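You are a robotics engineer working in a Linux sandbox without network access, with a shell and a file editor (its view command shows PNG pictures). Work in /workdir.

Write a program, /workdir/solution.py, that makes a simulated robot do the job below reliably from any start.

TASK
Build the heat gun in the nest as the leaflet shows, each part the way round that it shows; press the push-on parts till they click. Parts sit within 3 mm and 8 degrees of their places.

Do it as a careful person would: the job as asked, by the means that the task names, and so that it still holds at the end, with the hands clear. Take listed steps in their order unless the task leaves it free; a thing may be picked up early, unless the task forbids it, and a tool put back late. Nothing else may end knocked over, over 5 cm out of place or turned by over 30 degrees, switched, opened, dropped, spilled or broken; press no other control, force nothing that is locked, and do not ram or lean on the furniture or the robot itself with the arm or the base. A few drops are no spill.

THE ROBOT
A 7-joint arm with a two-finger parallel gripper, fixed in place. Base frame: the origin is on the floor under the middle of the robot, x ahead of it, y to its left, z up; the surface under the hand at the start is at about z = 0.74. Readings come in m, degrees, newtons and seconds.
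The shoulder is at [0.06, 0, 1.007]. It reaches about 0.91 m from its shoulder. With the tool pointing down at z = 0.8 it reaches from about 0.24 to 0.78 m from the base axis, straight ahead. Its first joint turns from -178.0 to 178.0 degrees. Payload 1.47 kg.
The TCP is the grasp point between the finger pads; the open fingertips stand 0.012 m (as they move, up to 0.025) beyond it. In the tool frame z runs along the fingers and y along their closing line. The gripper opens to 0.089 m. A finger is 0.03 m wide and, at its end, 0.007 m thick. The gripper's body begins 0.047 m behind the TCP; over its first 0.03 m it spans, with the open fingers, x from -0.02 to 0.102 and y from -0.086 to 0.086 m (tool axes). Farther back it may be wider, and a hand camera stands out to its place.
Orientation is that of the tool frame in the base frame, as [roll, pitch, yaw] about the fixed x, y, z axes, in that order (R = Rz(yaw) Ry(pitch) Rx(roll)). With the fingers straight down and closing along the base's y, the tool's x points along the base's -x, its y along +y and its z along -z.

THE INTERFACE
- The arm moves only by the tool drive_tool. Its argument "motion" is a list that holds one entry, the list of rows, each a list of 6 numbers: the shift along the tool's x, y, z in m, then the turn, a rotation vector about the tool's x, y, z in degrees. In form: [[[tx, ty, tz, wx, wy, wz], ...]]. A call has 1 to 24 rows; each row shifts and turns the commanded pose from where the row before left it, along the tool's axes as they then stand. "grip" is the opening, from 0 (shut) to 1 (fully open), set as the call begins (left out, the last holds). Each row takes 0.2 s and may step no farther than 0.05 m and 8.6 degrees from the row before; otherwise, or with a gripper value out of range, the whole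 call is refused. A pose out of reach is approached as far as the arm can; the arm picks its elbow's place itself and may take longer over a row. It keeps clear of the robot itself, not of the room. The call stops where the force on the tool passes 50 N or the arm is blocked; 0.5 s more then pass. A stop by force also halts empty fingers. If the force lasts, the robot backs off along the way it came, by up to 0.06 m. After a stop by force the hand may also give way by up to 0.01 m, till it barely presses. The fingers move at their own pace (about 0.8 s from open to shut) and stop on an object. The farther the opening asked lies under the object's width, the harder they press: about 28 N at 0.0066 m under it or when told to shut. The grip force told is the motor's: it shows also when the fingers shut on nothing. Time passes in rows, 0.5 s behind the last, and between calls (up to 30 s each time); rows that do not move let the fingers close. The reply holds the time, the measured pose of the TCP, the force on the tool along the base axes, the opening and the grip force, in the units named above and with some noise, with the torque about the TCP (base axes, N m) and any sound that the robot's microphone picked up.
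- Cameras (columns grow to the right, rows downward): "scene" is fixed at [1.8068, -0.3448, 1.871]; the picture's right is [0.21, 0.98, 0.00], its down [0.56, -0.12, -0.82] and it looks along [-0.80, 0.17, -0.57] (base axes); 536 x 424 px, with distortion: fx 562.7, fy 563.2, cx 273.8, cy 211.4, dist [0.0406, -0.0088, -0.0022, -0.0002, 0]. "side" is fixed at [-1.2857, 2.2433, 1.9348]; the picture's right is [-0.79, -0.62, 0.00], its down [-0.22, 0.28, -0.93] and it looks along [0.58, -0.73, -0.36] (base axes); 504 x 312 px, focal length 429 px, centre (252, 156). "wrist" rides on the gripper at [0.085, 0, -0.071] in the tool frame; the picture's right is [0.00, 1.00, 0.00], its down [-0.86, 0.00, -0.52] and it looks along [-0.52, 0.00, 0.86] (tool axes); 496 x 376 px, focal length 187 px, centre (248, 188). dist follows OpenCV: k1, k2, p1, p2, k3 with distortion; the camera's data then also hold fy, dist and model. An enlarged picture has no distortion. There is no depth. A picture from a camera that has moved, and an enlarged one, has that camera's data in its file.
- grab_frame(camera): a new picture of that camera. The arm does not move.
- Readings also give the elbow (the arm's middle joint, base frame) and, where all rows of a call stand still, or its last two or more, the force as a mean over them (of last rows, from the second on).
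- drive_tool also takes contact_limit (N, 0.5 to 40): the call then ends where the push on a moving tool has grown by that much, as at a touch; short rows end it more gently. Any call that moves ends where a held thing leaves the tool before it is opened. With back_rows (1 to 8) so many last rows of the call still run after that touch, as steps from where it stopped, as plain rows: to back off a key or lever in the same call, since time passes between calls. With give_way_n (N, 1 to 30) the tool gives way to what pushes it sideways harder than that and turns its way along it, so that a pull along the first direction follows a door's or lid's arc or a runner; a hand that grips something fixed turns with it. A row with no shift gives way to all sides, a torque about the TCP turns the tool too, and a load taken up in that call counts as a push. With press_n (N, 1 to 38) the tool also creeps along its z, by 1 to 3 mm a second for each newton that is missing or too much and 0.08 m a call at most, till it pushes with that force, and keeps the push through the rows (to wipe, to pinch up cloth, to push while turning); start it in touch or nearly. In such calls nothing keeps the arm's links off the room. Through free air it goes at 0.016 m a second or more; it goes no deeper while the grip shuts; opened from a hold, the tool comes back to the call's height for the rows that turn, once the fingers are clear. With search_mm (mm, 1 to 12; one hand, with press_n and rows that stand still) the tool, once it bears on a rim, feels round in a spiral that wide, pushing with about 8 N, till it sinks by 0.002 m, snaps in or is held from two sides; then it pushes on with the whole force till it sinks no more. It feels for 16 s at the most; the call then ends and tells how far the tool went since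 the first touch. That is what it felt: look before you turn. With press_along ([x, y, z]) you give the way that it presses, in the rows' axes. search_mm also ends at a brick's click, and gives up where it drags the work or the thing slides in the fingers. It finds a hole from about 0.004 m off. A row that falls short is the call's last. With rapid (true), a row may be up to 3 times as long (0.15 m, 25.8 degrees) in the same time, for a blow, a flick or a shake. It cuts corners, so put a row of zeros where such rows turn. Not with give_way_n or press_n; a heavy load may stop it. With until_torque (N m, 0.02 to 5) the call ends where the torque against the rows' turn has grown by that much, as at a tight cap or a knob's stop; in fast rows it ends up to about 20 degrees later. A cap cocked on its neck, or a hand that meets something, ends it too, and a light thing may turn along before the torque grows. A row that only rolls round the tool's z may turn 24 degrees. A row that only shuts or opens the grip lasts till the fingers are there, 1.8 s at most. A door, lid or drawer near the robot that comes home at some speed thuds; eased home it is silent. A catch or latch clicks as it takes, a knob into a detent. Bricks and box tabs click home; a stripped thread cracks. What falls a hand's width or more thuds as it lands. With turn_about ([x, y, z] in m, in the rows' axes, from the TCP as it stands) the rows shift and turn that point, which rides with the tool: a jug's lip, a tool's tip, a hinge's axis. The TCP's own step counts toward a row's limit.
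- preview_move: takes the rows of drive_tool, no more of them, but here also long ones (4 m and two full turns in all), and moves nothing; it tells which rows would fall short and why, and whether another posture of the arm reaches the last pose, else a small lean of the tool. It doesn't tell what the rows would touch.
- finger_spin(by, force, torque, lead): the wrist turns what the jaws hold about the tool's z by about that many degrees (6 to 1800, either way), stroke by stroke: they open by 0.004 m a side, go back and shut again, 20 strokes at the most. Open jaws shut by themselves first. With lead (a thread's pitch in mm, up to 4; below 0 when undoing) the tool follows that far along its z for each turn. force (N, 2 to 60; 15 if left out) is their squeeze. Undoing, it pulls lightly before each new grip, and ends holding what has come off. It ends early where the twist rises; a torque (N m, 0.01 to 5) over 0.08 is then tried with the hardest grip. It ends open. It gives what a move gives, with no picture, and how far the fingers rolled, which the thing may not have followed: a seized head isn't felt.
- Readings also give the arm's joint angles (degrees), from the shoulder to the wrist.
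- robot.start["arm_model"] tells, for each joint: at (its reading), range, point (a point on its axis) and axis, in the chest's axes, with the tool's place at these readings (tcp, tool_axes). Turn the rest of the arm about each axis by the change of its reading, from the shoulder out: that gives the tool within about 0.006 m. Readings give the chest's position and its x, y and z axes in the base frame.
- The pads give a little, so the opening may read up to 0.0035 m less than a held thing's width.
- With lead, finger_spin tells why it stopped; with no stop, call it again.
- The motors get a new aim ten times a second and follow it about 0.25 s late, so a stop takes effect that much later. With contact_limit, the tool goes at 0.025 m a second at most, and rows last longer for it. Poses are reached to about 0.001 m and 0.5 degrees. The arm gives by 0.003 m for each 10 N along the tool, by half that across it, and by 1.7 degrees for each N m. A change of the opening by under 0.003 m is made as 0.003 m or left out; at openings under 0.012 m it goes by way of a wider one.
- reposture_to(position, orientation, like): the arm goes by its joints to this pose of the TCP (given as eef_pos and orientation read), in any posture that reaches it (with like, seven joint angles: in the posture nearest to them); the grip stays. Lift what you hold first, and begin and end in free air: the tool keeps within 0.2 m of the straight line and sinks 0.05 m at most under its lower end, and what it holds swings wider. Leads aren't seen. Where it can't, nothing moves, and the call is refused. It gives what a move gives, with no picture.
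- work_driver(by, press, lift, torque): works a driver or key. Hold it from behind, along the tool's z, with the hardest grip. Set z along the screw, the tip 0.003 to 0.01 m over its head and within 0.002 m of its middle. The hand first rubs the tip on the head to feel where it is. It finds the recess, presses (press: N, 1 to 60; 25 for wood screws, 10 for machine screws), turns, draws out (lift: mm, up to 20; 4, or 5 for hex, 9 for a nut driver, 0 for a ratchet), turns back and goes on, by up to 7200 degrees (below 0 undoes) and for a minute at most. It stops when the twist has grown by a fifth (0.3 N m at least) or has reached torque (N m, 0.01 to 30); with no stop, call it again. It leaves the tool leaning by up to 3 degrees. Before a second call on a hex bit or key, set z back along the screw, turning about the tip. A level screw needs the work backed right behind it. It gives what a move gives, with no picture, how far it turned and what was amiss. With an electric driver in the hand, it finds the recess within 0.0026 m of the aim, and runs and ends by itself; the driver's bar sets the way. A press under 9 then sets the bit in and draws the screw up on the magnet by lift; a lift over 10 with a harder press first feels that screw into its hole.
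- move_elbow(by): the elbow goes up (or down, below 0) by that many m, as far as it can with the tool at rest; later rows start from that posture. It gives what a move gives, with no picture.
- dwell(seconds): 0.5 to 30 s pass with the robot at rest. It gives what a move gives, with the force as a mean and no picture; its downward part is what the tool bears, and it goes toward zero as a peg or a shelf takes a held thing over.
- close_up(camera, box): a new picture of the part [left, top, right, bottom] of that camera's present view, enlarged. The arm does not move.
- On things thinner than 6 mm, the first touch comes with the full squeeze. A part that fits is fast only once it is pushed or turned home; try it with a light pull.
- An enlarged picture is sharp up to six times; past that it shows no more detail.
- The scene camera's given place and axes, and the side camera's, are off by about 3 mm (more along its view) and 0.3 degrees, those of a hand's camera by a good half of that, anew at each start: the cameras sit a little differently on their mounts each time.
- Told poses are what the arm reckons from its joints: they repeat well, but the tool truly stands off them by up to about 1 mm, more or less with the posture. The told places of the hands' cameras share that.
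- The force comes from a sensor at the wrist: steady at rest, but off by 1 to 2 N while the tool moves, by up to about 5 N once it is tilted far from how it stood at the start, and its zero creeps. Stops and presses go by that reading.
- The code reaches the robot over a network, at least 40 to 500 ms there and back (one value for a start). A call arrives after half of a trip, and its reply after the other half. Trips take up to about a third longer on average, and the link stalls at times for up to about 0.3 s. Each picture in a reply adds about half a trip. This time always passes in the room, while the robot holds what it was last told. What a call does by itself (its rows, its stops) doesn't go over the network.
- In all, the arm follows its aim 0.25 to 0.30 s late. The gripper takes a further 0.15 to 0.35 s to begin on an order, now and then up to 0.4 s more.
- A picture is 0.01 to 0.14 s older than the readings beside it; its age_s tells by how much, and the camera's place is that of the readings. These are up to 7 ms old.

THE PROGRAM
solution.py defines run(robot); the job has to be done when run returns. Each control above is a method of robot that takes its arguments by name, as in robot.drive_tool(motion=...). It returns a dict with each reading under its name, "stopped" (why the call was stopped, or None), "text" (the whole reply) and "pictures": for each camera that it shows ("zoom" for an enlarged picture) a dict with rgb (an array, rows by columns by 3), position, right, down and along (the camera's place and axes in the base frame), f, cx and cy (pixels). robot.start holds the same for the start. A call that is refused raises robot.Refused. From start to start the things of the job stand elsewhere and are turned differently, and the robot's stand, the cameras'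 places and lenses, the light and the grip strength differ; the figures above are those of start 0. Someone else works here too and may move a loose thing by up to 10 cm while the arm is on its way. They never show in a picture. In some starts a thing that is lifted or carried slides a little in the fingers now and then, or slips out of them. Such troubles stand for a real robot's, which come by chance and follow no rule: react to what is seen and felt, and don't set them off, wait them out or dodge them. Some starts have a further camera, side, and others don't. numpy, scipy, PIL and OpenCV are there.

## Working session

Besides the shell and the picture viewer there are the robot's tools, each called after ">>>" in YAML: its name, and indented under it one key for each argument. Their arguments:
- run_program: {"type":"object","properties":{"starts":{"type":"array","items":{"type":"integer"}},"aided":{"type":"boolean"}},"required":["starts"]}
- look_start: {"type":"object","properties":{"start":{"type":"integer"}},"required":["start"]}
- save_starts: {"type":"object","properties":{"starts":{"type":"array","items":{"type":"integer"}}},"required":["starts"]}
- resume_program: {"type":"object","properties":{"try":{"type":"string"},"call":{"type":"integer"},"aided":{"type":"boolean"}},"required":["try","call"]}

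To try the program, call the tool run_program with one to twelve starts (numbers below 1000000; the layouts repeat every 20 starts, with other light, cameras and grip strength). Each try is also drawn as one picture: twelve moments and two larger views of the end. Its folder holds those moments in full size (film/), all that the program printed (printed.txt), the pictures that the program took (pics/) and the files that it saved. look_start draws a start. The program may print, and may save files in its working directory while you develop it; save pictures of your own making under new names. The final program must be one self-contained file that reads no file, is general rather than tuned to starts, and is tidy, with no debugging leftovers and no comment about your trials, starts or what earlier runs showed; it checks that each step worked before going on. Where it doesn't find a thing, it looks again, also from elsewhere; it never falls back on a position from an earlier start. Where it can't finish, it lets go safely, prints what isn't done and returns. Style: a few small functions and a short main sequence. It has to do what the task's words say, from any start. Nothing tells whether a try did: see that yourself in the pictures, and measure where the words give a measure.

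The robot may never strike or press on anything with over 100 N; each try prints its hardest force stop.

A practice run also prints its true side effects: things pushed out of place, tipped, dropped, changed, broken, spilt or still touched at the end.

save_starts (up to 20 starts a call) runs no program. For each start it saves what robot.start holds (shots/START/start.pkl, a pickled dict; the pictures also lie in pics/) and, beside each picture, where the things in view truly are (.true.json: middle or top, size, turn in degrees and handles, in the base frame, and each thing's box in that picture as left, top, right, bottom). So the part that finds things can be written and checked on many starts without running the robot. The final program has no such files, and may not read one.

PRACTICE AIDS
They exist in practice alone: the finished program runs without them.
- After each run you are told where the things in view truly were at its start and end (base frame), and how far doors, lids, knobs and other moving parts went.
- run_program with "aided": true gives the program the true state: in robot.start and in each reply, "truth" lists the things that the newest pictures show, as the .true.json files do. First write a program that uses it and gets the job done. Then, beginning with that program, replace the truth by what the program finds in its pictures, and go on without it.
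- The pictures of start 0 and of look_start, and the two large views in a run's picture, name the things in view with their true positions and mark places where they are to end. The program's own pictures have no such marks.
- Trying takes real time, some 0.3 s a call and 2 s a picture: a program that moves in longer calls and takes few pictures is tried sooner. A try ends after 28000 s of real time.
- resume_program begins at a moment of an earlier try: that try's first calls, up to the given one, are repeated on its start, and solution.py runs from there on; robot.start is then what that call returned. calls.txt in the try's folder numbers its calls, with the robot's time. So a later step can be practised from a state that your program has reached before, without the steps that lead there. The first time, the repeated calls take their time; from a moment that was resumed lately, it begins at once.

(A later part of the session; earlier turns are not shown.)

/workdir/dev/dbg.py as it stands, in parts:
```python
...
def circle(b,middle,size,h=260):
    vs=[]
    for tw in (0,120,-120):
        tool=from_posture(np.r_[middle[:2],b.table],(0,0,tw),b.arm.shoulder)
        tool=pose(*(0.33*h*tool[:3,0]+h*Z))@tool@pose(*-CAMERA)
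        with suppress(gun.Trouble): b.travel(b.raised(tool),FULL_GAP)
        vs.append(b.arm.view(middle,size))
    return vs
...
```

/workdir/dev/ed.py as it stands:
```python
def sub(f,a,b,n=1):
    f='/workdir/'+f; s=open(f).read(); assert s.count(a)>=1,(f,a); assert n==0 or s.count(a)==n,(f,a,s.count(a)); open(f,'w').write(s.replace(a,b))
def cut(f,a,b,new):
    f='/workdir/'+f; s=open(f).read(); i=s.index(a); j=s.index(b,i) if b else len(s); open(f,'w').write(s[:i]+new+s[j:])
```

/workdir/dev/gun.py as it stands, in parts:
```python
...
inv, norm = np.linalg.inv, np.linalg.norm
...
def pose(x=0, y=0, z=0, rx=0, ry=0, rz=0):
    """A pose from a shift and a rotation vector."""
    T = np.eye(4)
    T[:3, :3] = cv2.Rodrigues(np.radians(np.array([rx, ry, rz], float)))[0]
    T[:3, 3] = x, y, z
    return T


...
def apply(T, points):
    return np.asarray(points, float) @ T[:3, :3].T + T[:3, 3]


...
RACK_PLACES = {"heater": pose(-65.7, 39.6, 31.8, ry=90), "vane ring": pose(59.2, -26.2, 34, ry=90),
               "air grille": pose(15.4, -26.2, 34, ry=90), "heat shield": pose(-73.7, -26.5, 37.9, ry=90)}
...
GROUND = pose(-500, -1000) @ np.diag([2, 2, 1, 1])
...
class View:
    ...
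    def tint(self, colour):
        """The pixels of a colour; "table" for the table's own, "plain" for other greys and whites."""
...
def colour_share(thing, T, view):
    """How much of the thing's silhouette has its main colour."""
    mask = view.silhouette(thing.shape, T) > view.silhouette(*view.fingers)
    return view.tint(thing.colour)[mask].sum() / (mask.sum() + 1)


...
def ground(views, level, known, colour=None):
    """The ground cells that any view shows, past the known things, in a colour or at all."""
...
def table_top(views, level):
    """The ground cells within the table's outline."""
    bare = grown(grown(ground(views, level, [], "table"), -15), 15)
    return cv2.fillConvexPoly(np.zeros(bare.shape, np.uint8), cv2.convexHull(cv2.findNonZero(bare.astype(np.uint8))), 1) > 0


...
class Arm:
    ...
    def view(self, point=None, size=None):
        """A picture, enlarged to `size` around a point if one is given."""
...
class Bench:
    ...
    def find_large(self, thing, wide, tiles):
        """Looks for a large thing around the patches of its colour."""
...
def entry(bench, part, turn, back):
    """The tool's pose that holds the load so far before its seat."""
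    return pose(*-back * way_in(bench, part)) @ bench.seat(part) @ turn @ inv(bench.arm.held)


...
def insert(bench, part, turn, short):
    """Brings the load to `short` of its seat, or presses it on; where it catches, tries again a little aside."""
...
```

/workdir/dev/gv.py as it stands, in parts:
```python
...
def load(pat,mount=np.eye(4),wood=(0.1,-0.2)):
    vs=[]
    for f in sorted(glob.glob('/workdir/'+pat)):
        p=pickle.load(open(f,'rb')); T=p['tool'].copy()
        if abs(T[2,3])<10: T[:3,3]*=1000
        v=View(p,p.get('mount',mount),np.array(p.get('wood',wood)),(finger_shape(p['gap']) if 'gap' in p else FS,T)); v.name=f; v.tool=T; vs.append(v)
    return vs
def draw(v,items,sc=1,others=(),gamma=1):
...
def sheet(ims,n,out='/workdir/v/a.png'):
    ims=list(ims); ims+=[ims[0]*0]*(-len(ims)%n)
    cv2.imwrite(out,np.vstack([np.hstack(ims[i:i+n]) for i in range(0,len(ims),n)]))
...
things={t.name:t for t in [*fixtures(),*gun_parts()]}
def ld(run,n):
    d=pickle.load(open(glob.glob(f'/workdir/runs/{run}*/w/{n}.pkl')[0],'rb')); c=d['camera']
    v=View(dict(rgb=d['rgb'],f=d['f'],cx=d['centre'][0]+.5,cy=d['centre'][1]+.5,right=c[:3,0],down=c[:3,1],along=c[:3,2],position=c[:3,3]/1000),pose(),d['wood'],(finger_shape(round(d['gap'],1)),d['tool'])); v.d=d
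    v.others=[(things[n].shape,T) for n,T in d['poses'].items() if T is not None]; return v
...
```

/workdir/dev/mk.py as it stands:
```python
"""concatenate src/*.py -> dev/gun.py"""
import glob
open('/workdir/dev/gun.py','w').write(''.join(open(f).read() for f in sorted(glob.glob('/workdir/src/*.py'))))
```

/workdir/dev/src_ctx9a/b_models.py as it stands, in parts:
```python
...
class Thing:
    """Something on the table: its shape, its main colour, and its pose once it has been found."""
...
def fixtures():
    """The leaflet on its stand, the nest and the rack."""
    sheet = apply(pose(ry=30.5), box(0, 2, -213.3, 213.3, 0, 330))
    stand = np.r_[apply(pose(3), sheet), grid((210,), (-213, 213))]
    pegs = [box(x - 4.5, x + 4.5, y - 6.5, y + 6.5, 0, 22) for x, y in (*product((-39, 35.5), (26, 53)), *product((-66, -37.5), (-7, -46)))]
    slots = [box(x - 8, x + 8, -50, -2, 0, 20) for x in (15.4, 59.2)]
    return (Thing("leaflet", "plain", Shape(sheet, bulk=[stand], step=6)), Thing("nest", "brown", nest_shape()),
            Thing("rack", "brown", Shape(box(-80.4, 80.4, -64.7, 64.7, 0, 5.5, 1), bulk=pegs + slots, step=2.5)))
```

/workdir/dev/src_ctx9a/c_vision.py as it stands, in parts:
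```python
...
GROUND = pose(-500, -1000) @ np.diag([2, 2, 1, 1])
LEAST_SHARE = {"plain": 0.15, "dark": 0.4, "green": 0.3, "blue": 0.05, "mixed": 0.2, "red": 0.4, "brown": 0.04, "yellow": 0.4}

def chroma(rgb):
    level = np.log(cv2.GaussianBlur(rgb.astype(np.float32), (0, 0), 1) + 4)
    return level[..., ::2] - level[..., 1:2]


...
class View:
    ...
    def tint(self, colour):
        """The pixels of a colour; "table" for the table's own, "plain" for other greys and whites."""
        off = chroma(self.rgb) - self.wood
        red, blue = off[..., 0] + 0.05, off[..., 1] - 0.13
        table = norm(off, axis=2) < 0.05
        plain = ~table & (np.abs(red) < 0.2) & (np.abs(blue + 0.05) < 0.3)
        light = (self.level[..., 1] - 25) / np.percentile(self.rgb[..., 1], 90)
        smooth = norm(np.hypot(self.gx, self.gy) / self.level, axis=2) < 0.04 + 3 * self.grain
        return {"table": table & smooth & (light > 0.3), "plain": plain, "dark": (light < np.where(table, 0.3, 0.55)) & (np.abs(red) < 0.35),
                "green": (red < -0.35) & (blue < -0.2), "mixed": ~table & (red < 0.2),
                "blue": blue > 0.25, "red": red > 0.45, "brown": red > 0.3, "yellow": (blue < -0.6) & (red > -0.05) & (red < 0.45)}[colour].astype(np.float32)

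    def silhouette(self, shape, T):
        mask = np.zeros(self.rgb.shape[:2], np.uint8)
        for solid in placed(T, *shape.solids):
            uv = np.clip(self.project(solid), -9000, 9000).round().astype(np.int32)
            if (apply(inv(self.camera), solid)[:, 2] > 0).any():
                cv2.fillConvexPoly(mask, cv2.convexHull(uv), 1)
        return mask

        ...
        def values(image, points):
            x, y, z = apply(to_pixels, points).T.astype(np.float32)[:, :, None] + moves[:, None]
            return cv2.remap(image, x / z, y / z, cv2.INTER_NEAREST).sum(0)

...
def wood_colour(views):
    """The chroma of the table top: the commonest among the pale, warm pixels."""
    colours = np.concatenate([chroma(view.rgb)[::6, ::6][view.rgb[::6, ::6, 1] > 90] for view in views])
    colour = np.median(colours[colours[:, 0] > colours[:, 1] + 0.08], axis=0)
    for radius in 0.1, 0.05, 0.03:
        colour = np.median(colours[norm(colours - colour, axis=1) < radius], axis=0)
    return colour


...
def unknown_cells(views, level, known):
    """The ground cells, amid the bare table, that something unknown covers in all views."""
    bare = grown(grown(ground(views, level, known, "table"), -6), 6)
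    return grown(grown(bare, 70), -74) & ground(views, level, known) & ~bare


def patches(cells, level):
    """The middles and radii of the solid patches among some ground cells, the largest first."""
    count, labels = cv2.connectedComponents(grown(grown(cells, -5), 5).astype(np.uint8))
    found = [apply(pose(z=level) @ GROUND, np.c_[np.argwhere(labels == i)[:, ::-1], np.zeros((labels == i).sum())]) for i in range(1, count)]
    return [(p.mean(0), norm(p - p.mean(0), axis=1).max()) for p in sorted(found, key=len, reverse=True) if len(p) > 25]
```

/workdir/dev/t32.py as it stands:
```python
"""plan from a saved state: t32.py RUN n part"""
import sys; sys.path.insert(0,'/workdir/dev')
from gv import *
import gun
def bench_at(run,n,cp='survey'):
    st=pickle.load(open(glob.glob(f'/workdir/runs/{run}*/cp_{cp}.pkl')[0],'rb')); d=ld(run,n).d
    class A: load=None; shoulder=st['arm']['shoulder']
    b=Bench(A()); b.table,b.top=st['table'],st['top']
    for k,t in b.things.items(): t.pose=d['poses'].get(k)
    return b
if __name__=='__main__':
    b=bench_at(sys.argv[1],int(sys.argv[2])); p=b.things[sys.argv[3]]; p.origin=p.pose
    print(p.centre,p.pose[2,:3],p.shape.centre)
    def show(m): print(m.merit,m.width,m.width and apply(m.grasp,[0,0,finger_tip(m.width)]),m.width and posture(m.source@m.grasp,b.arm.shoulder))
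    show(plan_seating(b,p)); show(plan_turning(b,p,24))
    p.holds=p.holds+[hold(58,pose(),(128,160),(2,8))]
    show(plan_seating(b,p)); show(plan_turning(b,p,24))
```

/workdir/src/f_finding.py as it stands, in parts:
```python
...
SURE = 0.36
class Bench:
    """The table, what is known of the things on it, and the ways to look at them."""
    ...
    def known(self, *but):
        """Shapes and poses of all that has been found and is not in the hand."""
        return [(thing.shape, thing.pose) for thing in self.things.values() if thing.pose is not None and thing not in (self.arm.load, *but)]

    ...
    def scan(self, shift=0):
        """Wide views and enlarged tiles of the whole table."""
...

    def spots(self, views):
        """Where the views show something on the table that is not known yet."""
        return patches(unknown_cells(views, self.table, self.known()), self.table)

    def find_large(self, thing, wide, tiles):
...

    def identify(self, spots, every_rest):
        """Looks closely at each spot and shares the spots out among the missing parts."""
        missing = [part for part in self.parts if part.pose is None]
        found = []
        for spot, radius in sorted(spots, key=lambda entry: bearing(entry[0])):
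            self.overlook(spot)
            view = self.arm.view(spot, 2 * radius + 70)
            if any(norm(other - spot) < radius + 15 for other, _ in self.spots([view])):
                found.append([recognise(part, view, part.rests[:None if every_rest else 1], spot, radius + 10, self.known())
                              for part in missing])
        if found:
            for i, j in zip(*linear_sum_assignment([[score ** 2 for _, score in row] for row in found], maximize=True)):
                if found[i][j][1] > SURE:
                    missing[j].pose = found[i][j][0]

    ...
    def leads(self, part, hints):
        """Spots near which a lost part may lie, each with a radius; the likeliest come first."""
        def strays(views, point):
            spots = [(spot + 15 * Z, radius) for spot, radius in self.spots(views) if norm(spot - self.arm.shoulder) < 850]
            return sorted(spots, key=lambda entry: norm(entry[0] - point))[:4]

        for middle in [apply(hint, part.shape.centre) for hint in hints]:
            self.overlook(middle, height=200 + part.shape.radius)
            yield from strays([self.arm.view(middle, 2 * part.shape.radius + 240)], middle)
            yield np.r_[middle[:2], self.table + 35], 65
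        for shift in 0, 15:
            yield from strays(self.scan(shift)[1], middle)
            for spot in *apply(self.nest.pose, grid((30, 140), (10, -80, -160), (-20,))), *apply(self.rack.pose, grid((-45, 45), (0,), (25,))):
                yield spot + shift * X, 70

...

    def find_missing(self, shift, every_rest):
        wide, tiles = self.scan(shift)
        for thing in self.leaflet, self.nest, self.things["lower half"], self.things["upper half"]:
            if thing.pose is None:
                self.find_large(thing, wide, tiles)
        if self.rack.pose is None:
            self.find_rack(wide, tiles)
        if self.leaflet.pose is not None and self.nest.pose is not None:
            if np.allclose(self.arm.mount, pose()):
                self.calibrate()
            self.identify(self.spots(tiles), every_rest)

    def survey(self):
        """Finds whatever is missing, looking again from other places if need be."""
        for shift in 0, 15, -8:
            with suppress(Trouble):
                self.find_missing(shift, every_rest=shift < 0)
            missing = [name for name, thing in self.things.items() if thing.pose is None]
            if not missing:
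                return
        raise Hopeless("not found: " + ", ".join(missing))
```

```bash
cd /workdir && python - <<'E'
import sys; sys.path.insert(0,'dev')
from ed import *
sub('src/c_vision.py','''        """The pixels of a colour; "table" for the table's own, "plain" for other greys and whites."""
        off = chroma(self.rgb) - self.wood
        red, blue = off[..., 0] + 0.05, off[..., 1] - 0.13
        table = norm(off, axis=2) < 0.05
''','''        """The pixels of a colour; "table" for the table's own (paler where it is overexposed), "plain" for other greys and whites."""
        hue, brightness = chroma(self.rgb), np.minimum(self.rgb[..., 2:], 1.1 * np.percentile(self.rgb[..., 2], 85))
        red, blue = hue[..., 0] - self.wood[0] + 0.05, hue[..., 1] - self.wood[1] - 0.13
        wood = np.minimum((brightness + 4) * np.exp(np.insert(self.wood, 1, 0) - self.wood[1]) - 4, 254)
        table = norm(hue - chroma(wood), axis=2) < 0.05
''')
sub('src/c_vision.py','''[view.rgb[::6, ::6, 1] > 90] for view''','''[(view.rgb[::6, ::6, 1] > 90) & (view.rgb[::6, ::6, 0] < 250)] for view''')
sub('src/f_finding.py','''    def spots(self, views):
        """Where the views show something on the table that is not known yet."""
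        return patches(unknown_cells(views, self.table, self.known()), self.table)
''','''    def spots(self, views, eager=False):
        """Where the views show something on the table that is not known yet; if eager, one of them is enough."""
        groups = [[view] for view in views] if eager else [views]
        cells = np.any([unknown_cells(group, self.table, self.known()) for group in groups], axis=0)
        return [(spot, radius) for spot, radius in patches(cells, self.table) if norm(spot - self.arm.shoulder) < 950]
''')
sub('src/f_finding.py','''    def identify(self, spots, every_rest):
        """Looks closely at each spot and shares the spots out among the missing parts."""''','''    def identify(self, spots, attempt):
        """Looks closely at each spot and shares the spots out among the missing parts, less choosy with each attempt."""''')
sub('src/f_finding.py','''part.rests[:None if every_rest else 1], spot, radius + 10, self.known())
                              for part in missing])''','''part.rests[:1 if attempt < 2 else None], spot, radius + 10, self.known()) for part in missing])''')
sub('src/f_finding.py','if found[i][j][1] > SURE:','if found[i][j][1] > (1.4 - 0.2 * attempt) * SURE:')
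cut('src/f_finding.py','        def strays(views, point):','        for middle in','''        def strays(views, eager):
            return sorted([(spot + 15 * Z, radius) for spot, radius in self.spots(views, eager)], key=lambda entry: norm(entry[0] - middle))[:5]

''')
sub('src/f_finding.py','2 * part.shape.radius + 240)], middle)','2 * part.shape.radius + 240)], False)')
sub('src/f_finding.py','strays(self.scan(shift)[1], middle)','strays(self.scan(shift)[1], shift > 0)')
sub('src/f_finding.py','''    def find_missing(self, shift, every_rest):
        wide, tiles = self.scan(shift)''','''    def find_missing(self, attempt):
        wide, tiles = self.scan((0, 15, -8)[attempt])''')
sub('src/f_finding.py','self.identify(self.spots(tiles), every_rest)','self.identify(self.spots(tiles, eager=attempt > 0), attempt)')
sub('src/f_finding.py','''        for shift in 0, 15, -8:
            with suppress(Trouble):
                self.find_missing(shift, every_rest=shift < 0)''','''        for attempt in range(3):
            with suppress(Trouble):
                self.find_missing(attempt)''')
E
cat > dev/t34.py <<'E'
"""spots of the saved surveys: missed parts and false spots"""
import sys,os; sys.path.insert(0,'/workdir/dev')
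from t32 import *
import multiprocessing as mp
cv2.setNumThreads(1)
def job(run):
    ns=sorted(int(f[:-4]) for f in os.listdir(f'/workdir/runs/{run}/w'))
    tiles=[ld(run,n) for i,n in enumerate(ns[:28]) if i%4]; wood=wood_colour(tiles)
    for v in tiles: v.wood=wood
    if os.path.exists(f'/workdir/runs/{run}/cp_survey.pkl'):
        st=pickle.load(open(f'/workdir/runs/{run}/cp_survey.pkl','rb')); P={k:t[0] for k,t in st['things'].items()}
    else:
        P=ld(run,ns[-1]).d['poses']; P['switch']=pose(437,340,740); P['cutout']=pose(425,132,740)
    class A: load=None; shoulder=np.array([60,0,1007.])
    b=Bench(A()); small={}
    for k,t in b.things.items():
        if k in RACK_PLACES or t.shape.radius>100: t.pose=P[k]
        else: small[k]=apply(P[k],t.shape.centre)[:2]
    out=run
    for eager in False,True:
        S=b.spots(tiles,eager); D=np.array([[norm(s[:2]-c)-r for s,r in S] for c in small.values()])
        out+=f' | miss {[k for k,d in zip(small,D) if d.min()>5]} false {(D.min(0)>5).sum()} rmax {max(r for s,r in S):.0f}'
    return out
R=[d.split('/')[-1] for d in sorted(glob.glob('/workdir/runs/04[034]_*'))]
for l in mp.Pool(2).map(job,R,1): print(l)
E
OMP_NUM_THREADS=1 timeout 570 python dev/t34.py
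```

```text
multiprocessing.pool.RemoteTraceback: 
"""
Traceback (most recent call last):
  File "/workdir/dev/t34.py", line 18, in job
    else: small[k]=apply(P[k],t.shape.centre)[:2]
                   ~~~~~^^^^^^^^^^^^^^^^^^^^^
  File "/workdir/dev/gun.py", line 36, in apply
    return np.asarray(points, float) @ T[:3, :3].T + T[:3, 3]
                                       ~^^^^^^^^
TypeError: 'NoneType' object is not subscriptable
"""

The above exception was the direct cause of the following exception:

Traceback (most recent call last):
  File "/workdir/dev/t34.py", line 25, in <module>
    for l in mp.Pool(2).map(job,R,1): print(l)
             ~~~~~~~~~~~~~~^^^^^^^^^
TypeError: 'NoneType' object is not subscriptable
```

```bash
cd /workdir && sed -i 's/        else: small\[k\]=/        elif P[k] is not None: small[k]=/' dev/t34.py && OMP_NUM_THREADS=1 timeout 570 python dev/t34.py; grep -B7 -A3 "stopped on its way" runs/044_start62/log.txt | head -24 | sed 's/^ *//' | cut -c1-260
```

```text
040_start29 | miss [] false 1 rmax 38 | miss [] false 3 rmax 42
040_start32 | miss [] false 4 rmax 39 | miss [] false 4 rmax 42
040_start34 | miss ['cutout'] false 0 rmax 40 | miss [] false 8 rmax 44
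040_start35 | miss [] false 2 rmax 38 | miss [] false 1 rmax 42
040_start36 | miss [] false 2 rmax 39 | miss [] false 7 rmax 41
040_start37 | miss [] false 3 rmax 39 | miss [] false 8 rmax 45
040_start38 | miss [] false 3 rmax 39 | miss [] false 1 rmax 41
040_start39 | miss ['switch', 'cutout'] false 5 rmax 38 | miss ['switch', 'cutout'] false 5 rmax 39
043_start68 | miss [] false 0 rmax 40 | miss [] false 0 rmax 56
043_start69 | miss [] false 10 rmax 60 | miss [] false 23 rmax 60
043_start70 | miss [] false 0 rmax 37 | miss [] false 2 rmax 44
043_start71 | miss [] false 7 rmax 69 | miss [] false 9 rmax 44
043_start72 | miss [] false 7 rmax 68 | miss [] false 9 rmax 69
043_start73 | miss [] false 4 rmax 39 | miss [] false 8 rmax 87
043_start77 | miss [] false 4 rmax 39 | miss [] false 12 rmax 48
043_start79 | miss [] false 1 rmax 38 | miss [] false 1 rmax 40
044_start60 | miss [] false 1 rmax 41 | miss [] false 3 rmax 65
044_start61 | miss [] false 8 rmax 89 | miss [] false 9 rmax 128
044_start62 | miss [] false 1 rmax 37 | miss [] false 3 rmax 38
044_start74 | miss ['switch', 'cutout'] false 7 rmax 255 | miss ['switch', 'cutout'] false 4 rmax 267
044_start75 | miss [] false 3 rmax 39 | miss [] false 1 rmax 42
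044_start76 | miss [] false 3 rmax 75 | miss [] false 8 rmax 73
044_start78 | miss [] false 0 rmax 40 | miss [] false 0 rmax 41
044_start99 | miss [] false 2 rmax 39 | miss [] false 5 rmax 46
#327 t866 24r [11.9 -159.5 -61.1]  -> [444.3 216.2 844.8] F[0.2 -0.6 -0.5] M[0.10 0.04 0.01] J[-108 -24 23 45] g6.1/28 
#328 t872 24r [-22.9 -245.0 -15.1]  -> [291.5 405.4 859.4] F[0.3 -0.5 -0.3] M[0.08 0.05 0.01] J[-109 -29 38 51] g6.1/27 
#329 t874 5r [-2.7 -11.5 -31.7]  -> [281.2 412.3 890.9] F[0.7 -0.6 -0.4] M[0.09 0.11 0.01] J[-100 -29 38 57] g6.1/27 
lack(gun) [0.41 -0.43 0.48] [0.01 0.07 -0.18]
> measure_hold 
fit air grille [331] [-0.12 0.03 -0.25 -0.00 0.24 -0.08] score 0.59 [0.66]
#332 t878 13r [75.3 -0.1 45.2]  -> [328.1 455.5 874.8] F[0.2 -0.3 -0.5] M[0.05 0.04 0.00] J[-89 -67 56 84] g6.1/27 out of reach, approached as far as the arm can: row 10 (row 10: joint 1 at its end (1 is at the shoulder); short by 0.012 m and 0.0 degrees)
!! sight the arm was stopped on its way
!! line_up the arm was stopped on its way
!! build_in the arm was stopped on its way
> recover 
> lay_down 
#333 t884 24r [-15.5 259.3 20.4]  -> [463.8 238.1 853.7] F[0.4 -0.5 -0.3] M[0.08 0.07 0.00] J[-86 -69 50 82] g6.1/27 
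```

```bash
cd /workdir && cat > dev/t33.py <<'E'
"""survey tiles with the table tint: t33.py RUN n..."""
import sys,os; sys.path.insert(0,'/workdir/dev')
from gv import *
A=[];B=[]
for a in sys.argv[1:]:
    run,k=a.split(':'); ns=sorted(int(f[:-4]) for f in os.listdir(f'/workdir/runs/{run}/w'))
    wood=wood_colour([ld(run,n) for i,n in enumerate(ns[:28]) if i%4]); print(wood,ld(run,ns[40]).wood)
    for i in k.split(','):
        n=ns[int(i)]; v=ld(run,n); v.wood=wood; im=draw(v,[]); cv2.putText(im,str(n),(4,30),0,1,(0,0,255),2); A.append(im); m=im.copy(); m[v.tint('table')>0]=(255,0,0); B.append(m)
sheet([cv2.resize(i,None,fx=.55,fy=.55,interpolation=cv2.INTER_AREA) for i in A+B],len(A))
E
python dev/t33.py 044_start74:6,9,10,14 040_start39:6,10
```

```text
[ 0.11 -0.19] [ 0.11 -0.19]
[ 0.15 -0.22] [ 0.15 -0.22]
```

View /workdir/v/a.png

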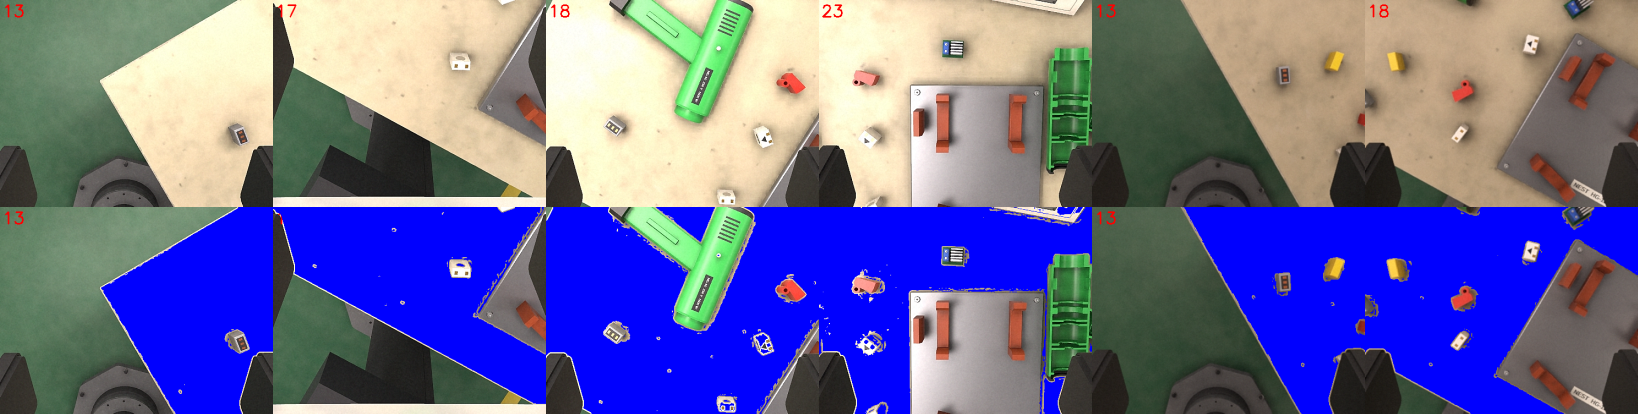

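```bash
cd /workdir && python - <<'E'
import sys,os; sys.path.insert(0,'/workdir/dev')
from t32 import *
run='044_start74'; ns=sorted(int(f[:-4]) for f in os.listdir(f'/workdir/runs/{run}/w'))
tiles=[ld(run,n) for i,n in enumerate(ns[:28]) if i%4]; wood=wood_colour(tiles)
for v in tiles: v.wood=wood
P=ld(run,ns[-1]).d['poses']; known=[(t.shape,P[k]) for k,t in things.items() if k in RACK_PLACES or t.shape.radius>100]
bare=ground(tiles,740,known,'table'); u=unknown_cells(tiles,740,known); u2=np.any([unknown_cells([v],740,known) for v in tiles],0)
im=np.dstack([bare*120,u*255,u2*255]).astype('uint8')
for p in (437,340),(425,132): cv2.circle(im,tuple(apply(inv(GROUND),[*p,0])[:2].astype(int)),18,(255,255,255))
cv2.imwrite('v/a.png',im[100:900,250:780].transpose(1,0,2)); print([(s.round(),round(r)) for s,r in patches(u,740)])
E
```

```text
[(array([858., -14., 740.]), 255), (array([ 396., -416.,  740.]), 39), (array([ 465., -512.,  740.]), 29), (array([ 461., -414.,  740.]), 36), (array([676.,   2., 740.]), 23), (array([629., 136., 740.]), 22), (array([ 331., -465.,  740.]), 18), (array([ 413., -304.,  740.]), 14), (array([ 627., -208.,  740.]), 25), (array([ 336., -165.,  740.]), 17), (array([532., 128., 740.]), 14), (array([966.,  81., 740.]), 13), (array([834., 160., 740.]), 11), (array([943., -41., 740.]), 14), (array([813., 111., 740.]), 10), (array([819., 131., 740.]), 8), (array([866., 197., 740.]), 5)]
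```

View /workdir/v/a.png

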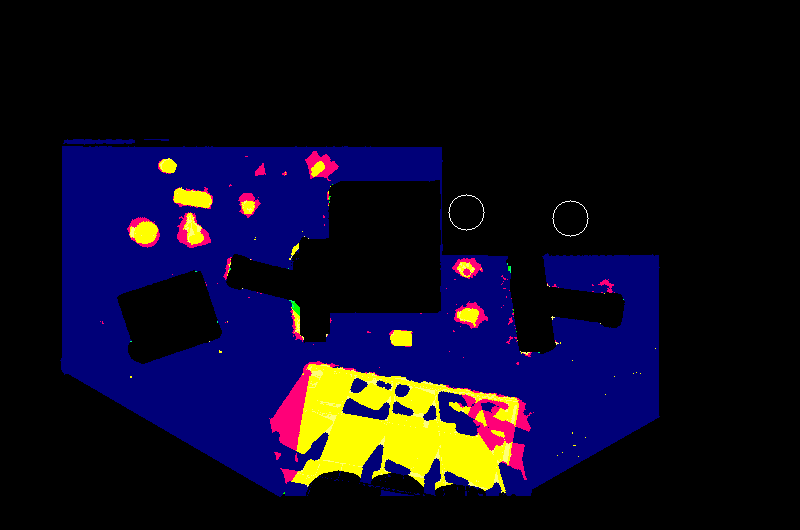

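```bash
cd /workdir && grep -E "leaflet" runs/044_start74/log.txt | head -8 | cut -c1-140; cat > dev/t35.py <<'E'
"""large things in the saved surveys"""
import sys,os; sys.path.insert(0,'/workdir/dev')
from t32 import *
import multiprocessing as mp
cv2.setNumThreads(1)
def job(run):
    ns=sorted(int(f[:-4]) for f in os.listdir(f'/workdir/runs/{run}/w'))
    V=[ld(run,n) for n in ns[:28]]; wide=V[::4]; tiles=[v for i,v in enumerate(V) if i%4]; wood=wood_colour(tiles)
    for v in V: v.wood=wood
    P=ld(run,ns[41]).d['poses']
    class A: load=None; shoulder=np.array([60,0,1007.])
    b=Bench(A()); b.top=table_top(tiles,740); out=run; fits=[]
    f0=gun.fit
    def f(shape,T,views,*a,**k):
        r=f0(shape,T,views,*a,**k)
        if sys._getframe(1).f_code.co_name=='find_large': fits.append(r)
        return r
    gun.fit=f
    for t in [b.things[k] for k in sys.argv[1].split(',')]:
        fits.clear(); b.find_large(t,wide,tiles)
        if t.pose is None: out+=f' | {t.name} NONE'; continue
        near=[norm(apply(T,t.shape.centre)-t.centre)<20 for T,s in fits]
        out+=f' | {t.name} d{norm(t.centre-apply(P[t.name],t.shape.centre)):.0f} {max(s for (T,s),n in zip(fits,near) if n):.2f}/{max([s for (T,s),n in zip(fits,near) if not n],default=0):.2f}'
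    gun.fit=f0
    return out
R=[d.split('/')[-1] for d in sorted(glob.glob('/workdir/runs/04[034]_*'))]
for l in mp.Pool(2).map(job,R,1): print(l)
E
OMP_NUM_THREADS=1 timeout 570 python dev/t35.py "leaflet,nest,lower half,upper half"
```

```text
fit leaflet [19, 23, 24] [-2.01 -6.77 -0.00 0.00 0.00 1.14] score 0.43 [0.00 0.48 0.40]
fit leaflet [19, 23, 24] [-1.89 -6.67 -0.00 0.00 0.00 1.11] score 0.43 [0.00 0.48 0.40]
search leaflet 21 0.40 [480.3 -57.8 837.2]
fit leaflet [12, 17, 22, 27] [-1.77 -4.03 0.00 -0.00 0.00 -0.74] score 0.07 [0.04 0.05 0.09 0.05]
fit leaflet [12, 17, 22, 27] [9.93 -4.03 -0.00 0.00 -0.00 1.66] score 0.07 [0.02 0.04 0.04 0.16]
search leaflet 16 0.31 [429.1 318.0 837.2]
fit leaflet [12, 13, 14, 17] [-9.78 -13.11 0.00 0.00 0.00 -0.10] score 0.43 [0.67 0.51 0.27 0.16]
fit leaflet [12, 13, 14, 17] [-9.85 -15.62 0.00 0.00 0.00 -0.10] score 0.43 [0.69 0.52 0.25 0.11]
040_start29 | leaflet d0 0.52/0.33 | nest d0 0.54/0.16 | lower half d0 0.57/0.26 | upper half d0 0.69/0.00
040_start32 | leaflet d0 0.61/0.15 | nest d0 0.61/0.19 | lower half d0 0.58/0.24 | upper half d0 0.69/0.00
040_start34 | leaflet d0 0.52/0.11 | nest d0 0.39/0.16 | lower half d0 0.52/0.28 | upper half d0 0.64/0.00
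040_start35 | leaflet d0 0.60/0.16 | nest d0 0.67/0.17 | lower half d0 0.61/0.28 | upper half d0 0.77/0.00
040_start36 | leaflet d0 0.62/0.20 | nest d0 0.62/0.17 | lower half d0 0.57/0.26 | upper half d0 0.72/0.00
040_start37 | leaflet d0 0.56/0.26 | nest d0 0.55/0.13 | lower half d0 0.54/0.27 | upper half d0 0.66/0.00
040_start38 | leaflet d0 0.56/0.29 | nest d0 0.61/0.21 | lower half d0 0.57/0.27 | upper half d0 0.72/0.00
040_start39 | leaflet d0 0.57/0.29 | nest d0 0.66/0.16 | lower half d0 0.59/0.26 | upper half d0 0.71/0.00
043_start68 | leaflet d0 0.56/0.17 | nest d0 0.65/0.24 | lower half d0 0.63/0.25 | upper half d0 0.71/0.00
043_start69 | leaflet d0 0.67/0.44 | nest d0 0.64/0.15 | lower half d0 0.60/0.27 | upper half d0 0.76/0.00
043_start70 | leaflet d0 0.64/0.27 | nest d0 0.58/0.20 | lower half d0 0.59/0.32 | upper half d0 0.71/0.00
043_start71 | leaflet d0 0.51/0.40 | nest d0 0.58/0.24 | lower half d0 0.54/0.23 | upper half d0 0.63/0.00
043_start72 | leaflet d0 0.69/0.11 | nest d0 0.62/0.19 | lower half d0 0.59/0.26 | upper half d0 0.70/0.00
043_start73 | leaflet d0 0.59/0.15 | nest d0 0.69/0.22 | lower half d0 0.62/0.28 | upper half d0 0.74/0.00
043_start77 | leaflet d0 0.59/0.20 | nest d0 0.54/0.13 | lower half d0 0.53/0.30 | upper half d0 0.66/0.00
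043_start79 | leaflet d0 0.72/0.21 | nest d0 0.65/0.19 | lower half d0 0.59/0.26 | upper half d0 0.73/0.00
044_start60 | leaflet d0 0.56/0.30 | nest d0 0.69/0.19 | lower half d0 0.63/0.26 | upper half d0 0.73/0.00
044_start61 | leaflet d0 0.71/0.40 | nest d0 0.64/0.16 | lower half d0 0.49/0.23 | upper half d0 0.74/0.00
044_start62 | leaflet d0 0.58/0.31 | nest d0 0.59/0.18 | lower half d0 0.57/0.27 | upper half d0 0.68/0.00
044_start74 | leaflet d557 0.51/0.20 | nest d0 0.63/0.17 | lower half d0 0.61/0.31 | upper half d0 0.75/0.00
044_start75 | leaflet d0 0.49/0.12 | nest d0 0.61/0.14 | lower half d0 0.58/0.25 | upper half d0 0.73/0.00
044_start76 | leaflet d0 0.76/0.24 | nest d0 0.65/0.15 | lower half d0 0.59/0.24 | upper half d0 0.74/0.00
044_start78 | leaflet d0 0.59/0.30 | nest d0 0.68/0.21 | lower half d0 0.63/0.26 | upper half d0 0.74/0.00
044_start99 | leaflet d0 0.57/0.20 | nest d0 0.53/0.17 | lower half d0 0.48/0.26 | upper half d0 0.64/0.00
```

```bash
cd /workdir && python - <<'E'
import sys; sys.path.insert(0,'dev')
from ed import *
sub('dev/t35.py',"""default=0):.2f}'""","""default=0):.2f} '+str([(round(norm(apply(T,t.shape.centre)-t.centre)),round(float(s),2),round(float(colour_share(t,T,min(wide,key=lambda v:norm(v.eye-apply(T,t.shape.centre))))),2)) for T,s in fits[::2] if s>.28])""")
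E
OMP_NUM_THREADS=1 timeout 570 python dev/t35.py "leaflet" | cut -c5-
```

```text
start29 | leaflet d0 0.52/0.33 [(0, 0.52, 0.9), (253, 0.33, 0.26), (262, 0.28, 0.34), (262, 0.28, 0.34)]
start32 | leaflet d0 0.61/0.15 [(0, 0.61, 0.91)]
start34 | leaflet d0 0.52/0.11 [(0, 0.52, 0.74)]
start35 | leaflet d0 0.60/0.16 [(0, 0.6, 0.91)]
start36 | leaflet d0 0.62/0.20 [(0, 0.62, 0.88)]
start37 | leaflet d0 0.56/0.26 [(0, 0.56, 0.93)]
start38 | leaflet d0 0.56/0.29 [(1, 0.48, 0.9), (254, 0.29, 0.26)]
start39 | leaflet d0 0.57/0.29 [(0, 0.57, 0.93), (430, 0.29, 0.25)]
start68 | leaflet d0 0.56/0.17 [(0, 0.56, 0.91)]
start69 | leaflet d0 0.67/0.44 [(0, 0.67, 0.9), (255, 0.43, 0.26)]
start70 | leaflet d0 0.64/0.27 [(0, 0.64, 0.9)]
start71 | leaflet d0 0.51/0.40 [(0, 0.51, 0.91), (469, 0.3, 0.24), (214, 0.39, 0.55)]
start72 | leaflet d0 0.69/0.11 [(0, 0.69, 0.93)]
start73 | leaflet d0 0.59/0.15 [(0, 0.59, 0.89)]
start77 | leaflet d0 0.59/0.20 [(0, 0.59, 0.93)]
start79 | leaflet d0 0.72/0.21 [(0, 0.72, 0.93)]
start60 | leaflet d0 0.56/0.30 [(0, 0.56, 0.9), (252, 0.3, 0.25)]
start61 | leaflet d0 0.71/0.40 [(0, 0.71, 0.9), (409, 0.3, 0.5), (550, 0.38, 0.16)]
start62 | leaflet d0 0.58/0.31 [(0, 0.58, 0.91), (286, 0.31, 0.18)]
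start74 | leaflet d557 0.51/0.20 [(1, 0.5, 0.53)]
start75 | leaflet d0 0.49/0.12 [(0, 0.49, 0.91)]
start76 | leaflet d0 0.76/0.24 [(0, 0.76, 0.9)]
start78 | leaflet d0 0.59/0.30 [(0, 0.59, 0.89), (254, 0.3, 0.23), (260, 0.28, 0.23)]
start99 | leaflet d0 0.57/0.20 [(0, 0.57, 0.88)]
```

```bash
cd /workdir && python - <<'E'
import sys; sys.path.insert(0,'dev')
from ed import *
sub('src/b_models.py','Thing("leaflet", "plain"','Thing("leaflet", "paper"')
sub('src/c_vision.py','LEAST_SHARE = {"plain": 0.15,','LEAST_SHARE = {"plain": 0.15, "paper": 0.35,')
cut('src/c_vision.py','        return {"table": table & smooth','    def silhouette(','''        masks = {"table": table & smooth & (light > 0.3), "plain": plain, "paper": plain, "mixed": ~table & (red < 0.2),
                 "dark": (light < np.where(table, 0.3, 0.55)) & (np.abs(red) < 0.35), "green": (red < -0.35) & (blue < -0.2),
                 "blue": blue > 0.25, "red": red > 0.45, "brown": red > 0.3, "yellow": (blue < -0.6) & (red > -0.05) & (red < 0.45)}
        return masks[colour].astype(np.float32)

''')
E
OMP_NUM_THREADS=1 timeout 570 python dev/t35.py "leaflet" | cut -c5-40 | tr '\n' ' '; rm -rf dev/src_ctx9b; cp -r src dev/src_ctx9b
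```

```text
start29 | leaflet d0 0.52/0.25 [(0,  start32 | leaflet d0 0.61/0.16 [(0,  start34 | leaflet d0 0.52/0.00 [(0,  start35 | leaflet d0 0.60/0.14 [(0,  start36 | leaflet d0 0.62/0.20 [(0,  start37 | leaflet d0 0.56/0.16 [(0,  start38 | leaflet d0 0.56/0.16 [(1,  start39 | leaflet d0 0.57/0.00 [(0,  start68 | leaflet d0 0.56/0.15 [(0,  start69 | leaflet d0 0.67/0.11 [(0,  start70 | leaflet d0 0.64/0.00 [(0,  start71 | leaflet d0 0.51/0.40 [(0,  start72 | leaflet d0 0.69/0.08 [(0,  start73 | leaflet d0 0.59/0.12 [(0,  start77 | leaflet d0 0.59/0.14 [(0,  start79 | leaflet d0 0.72/0.13 [(0,  start60 | leaflet d0 0.56/0.20 [(0,  start61 | leaflet d0 0.71/0.30 [(0,  start62 | leaflet d0 0.58/0.14 [(0,  start74 | leaflet d557 0.51/0.15 [(1 start75 | leaflet d0 0.49/0.11 [(0,  start76 | leaflet d0 0.76/0.18 [(0,  start78 | leaflet d0 0.59/0.27 [(0,  start99 | leaflet d0 0.57/0.20 [(0,  
```

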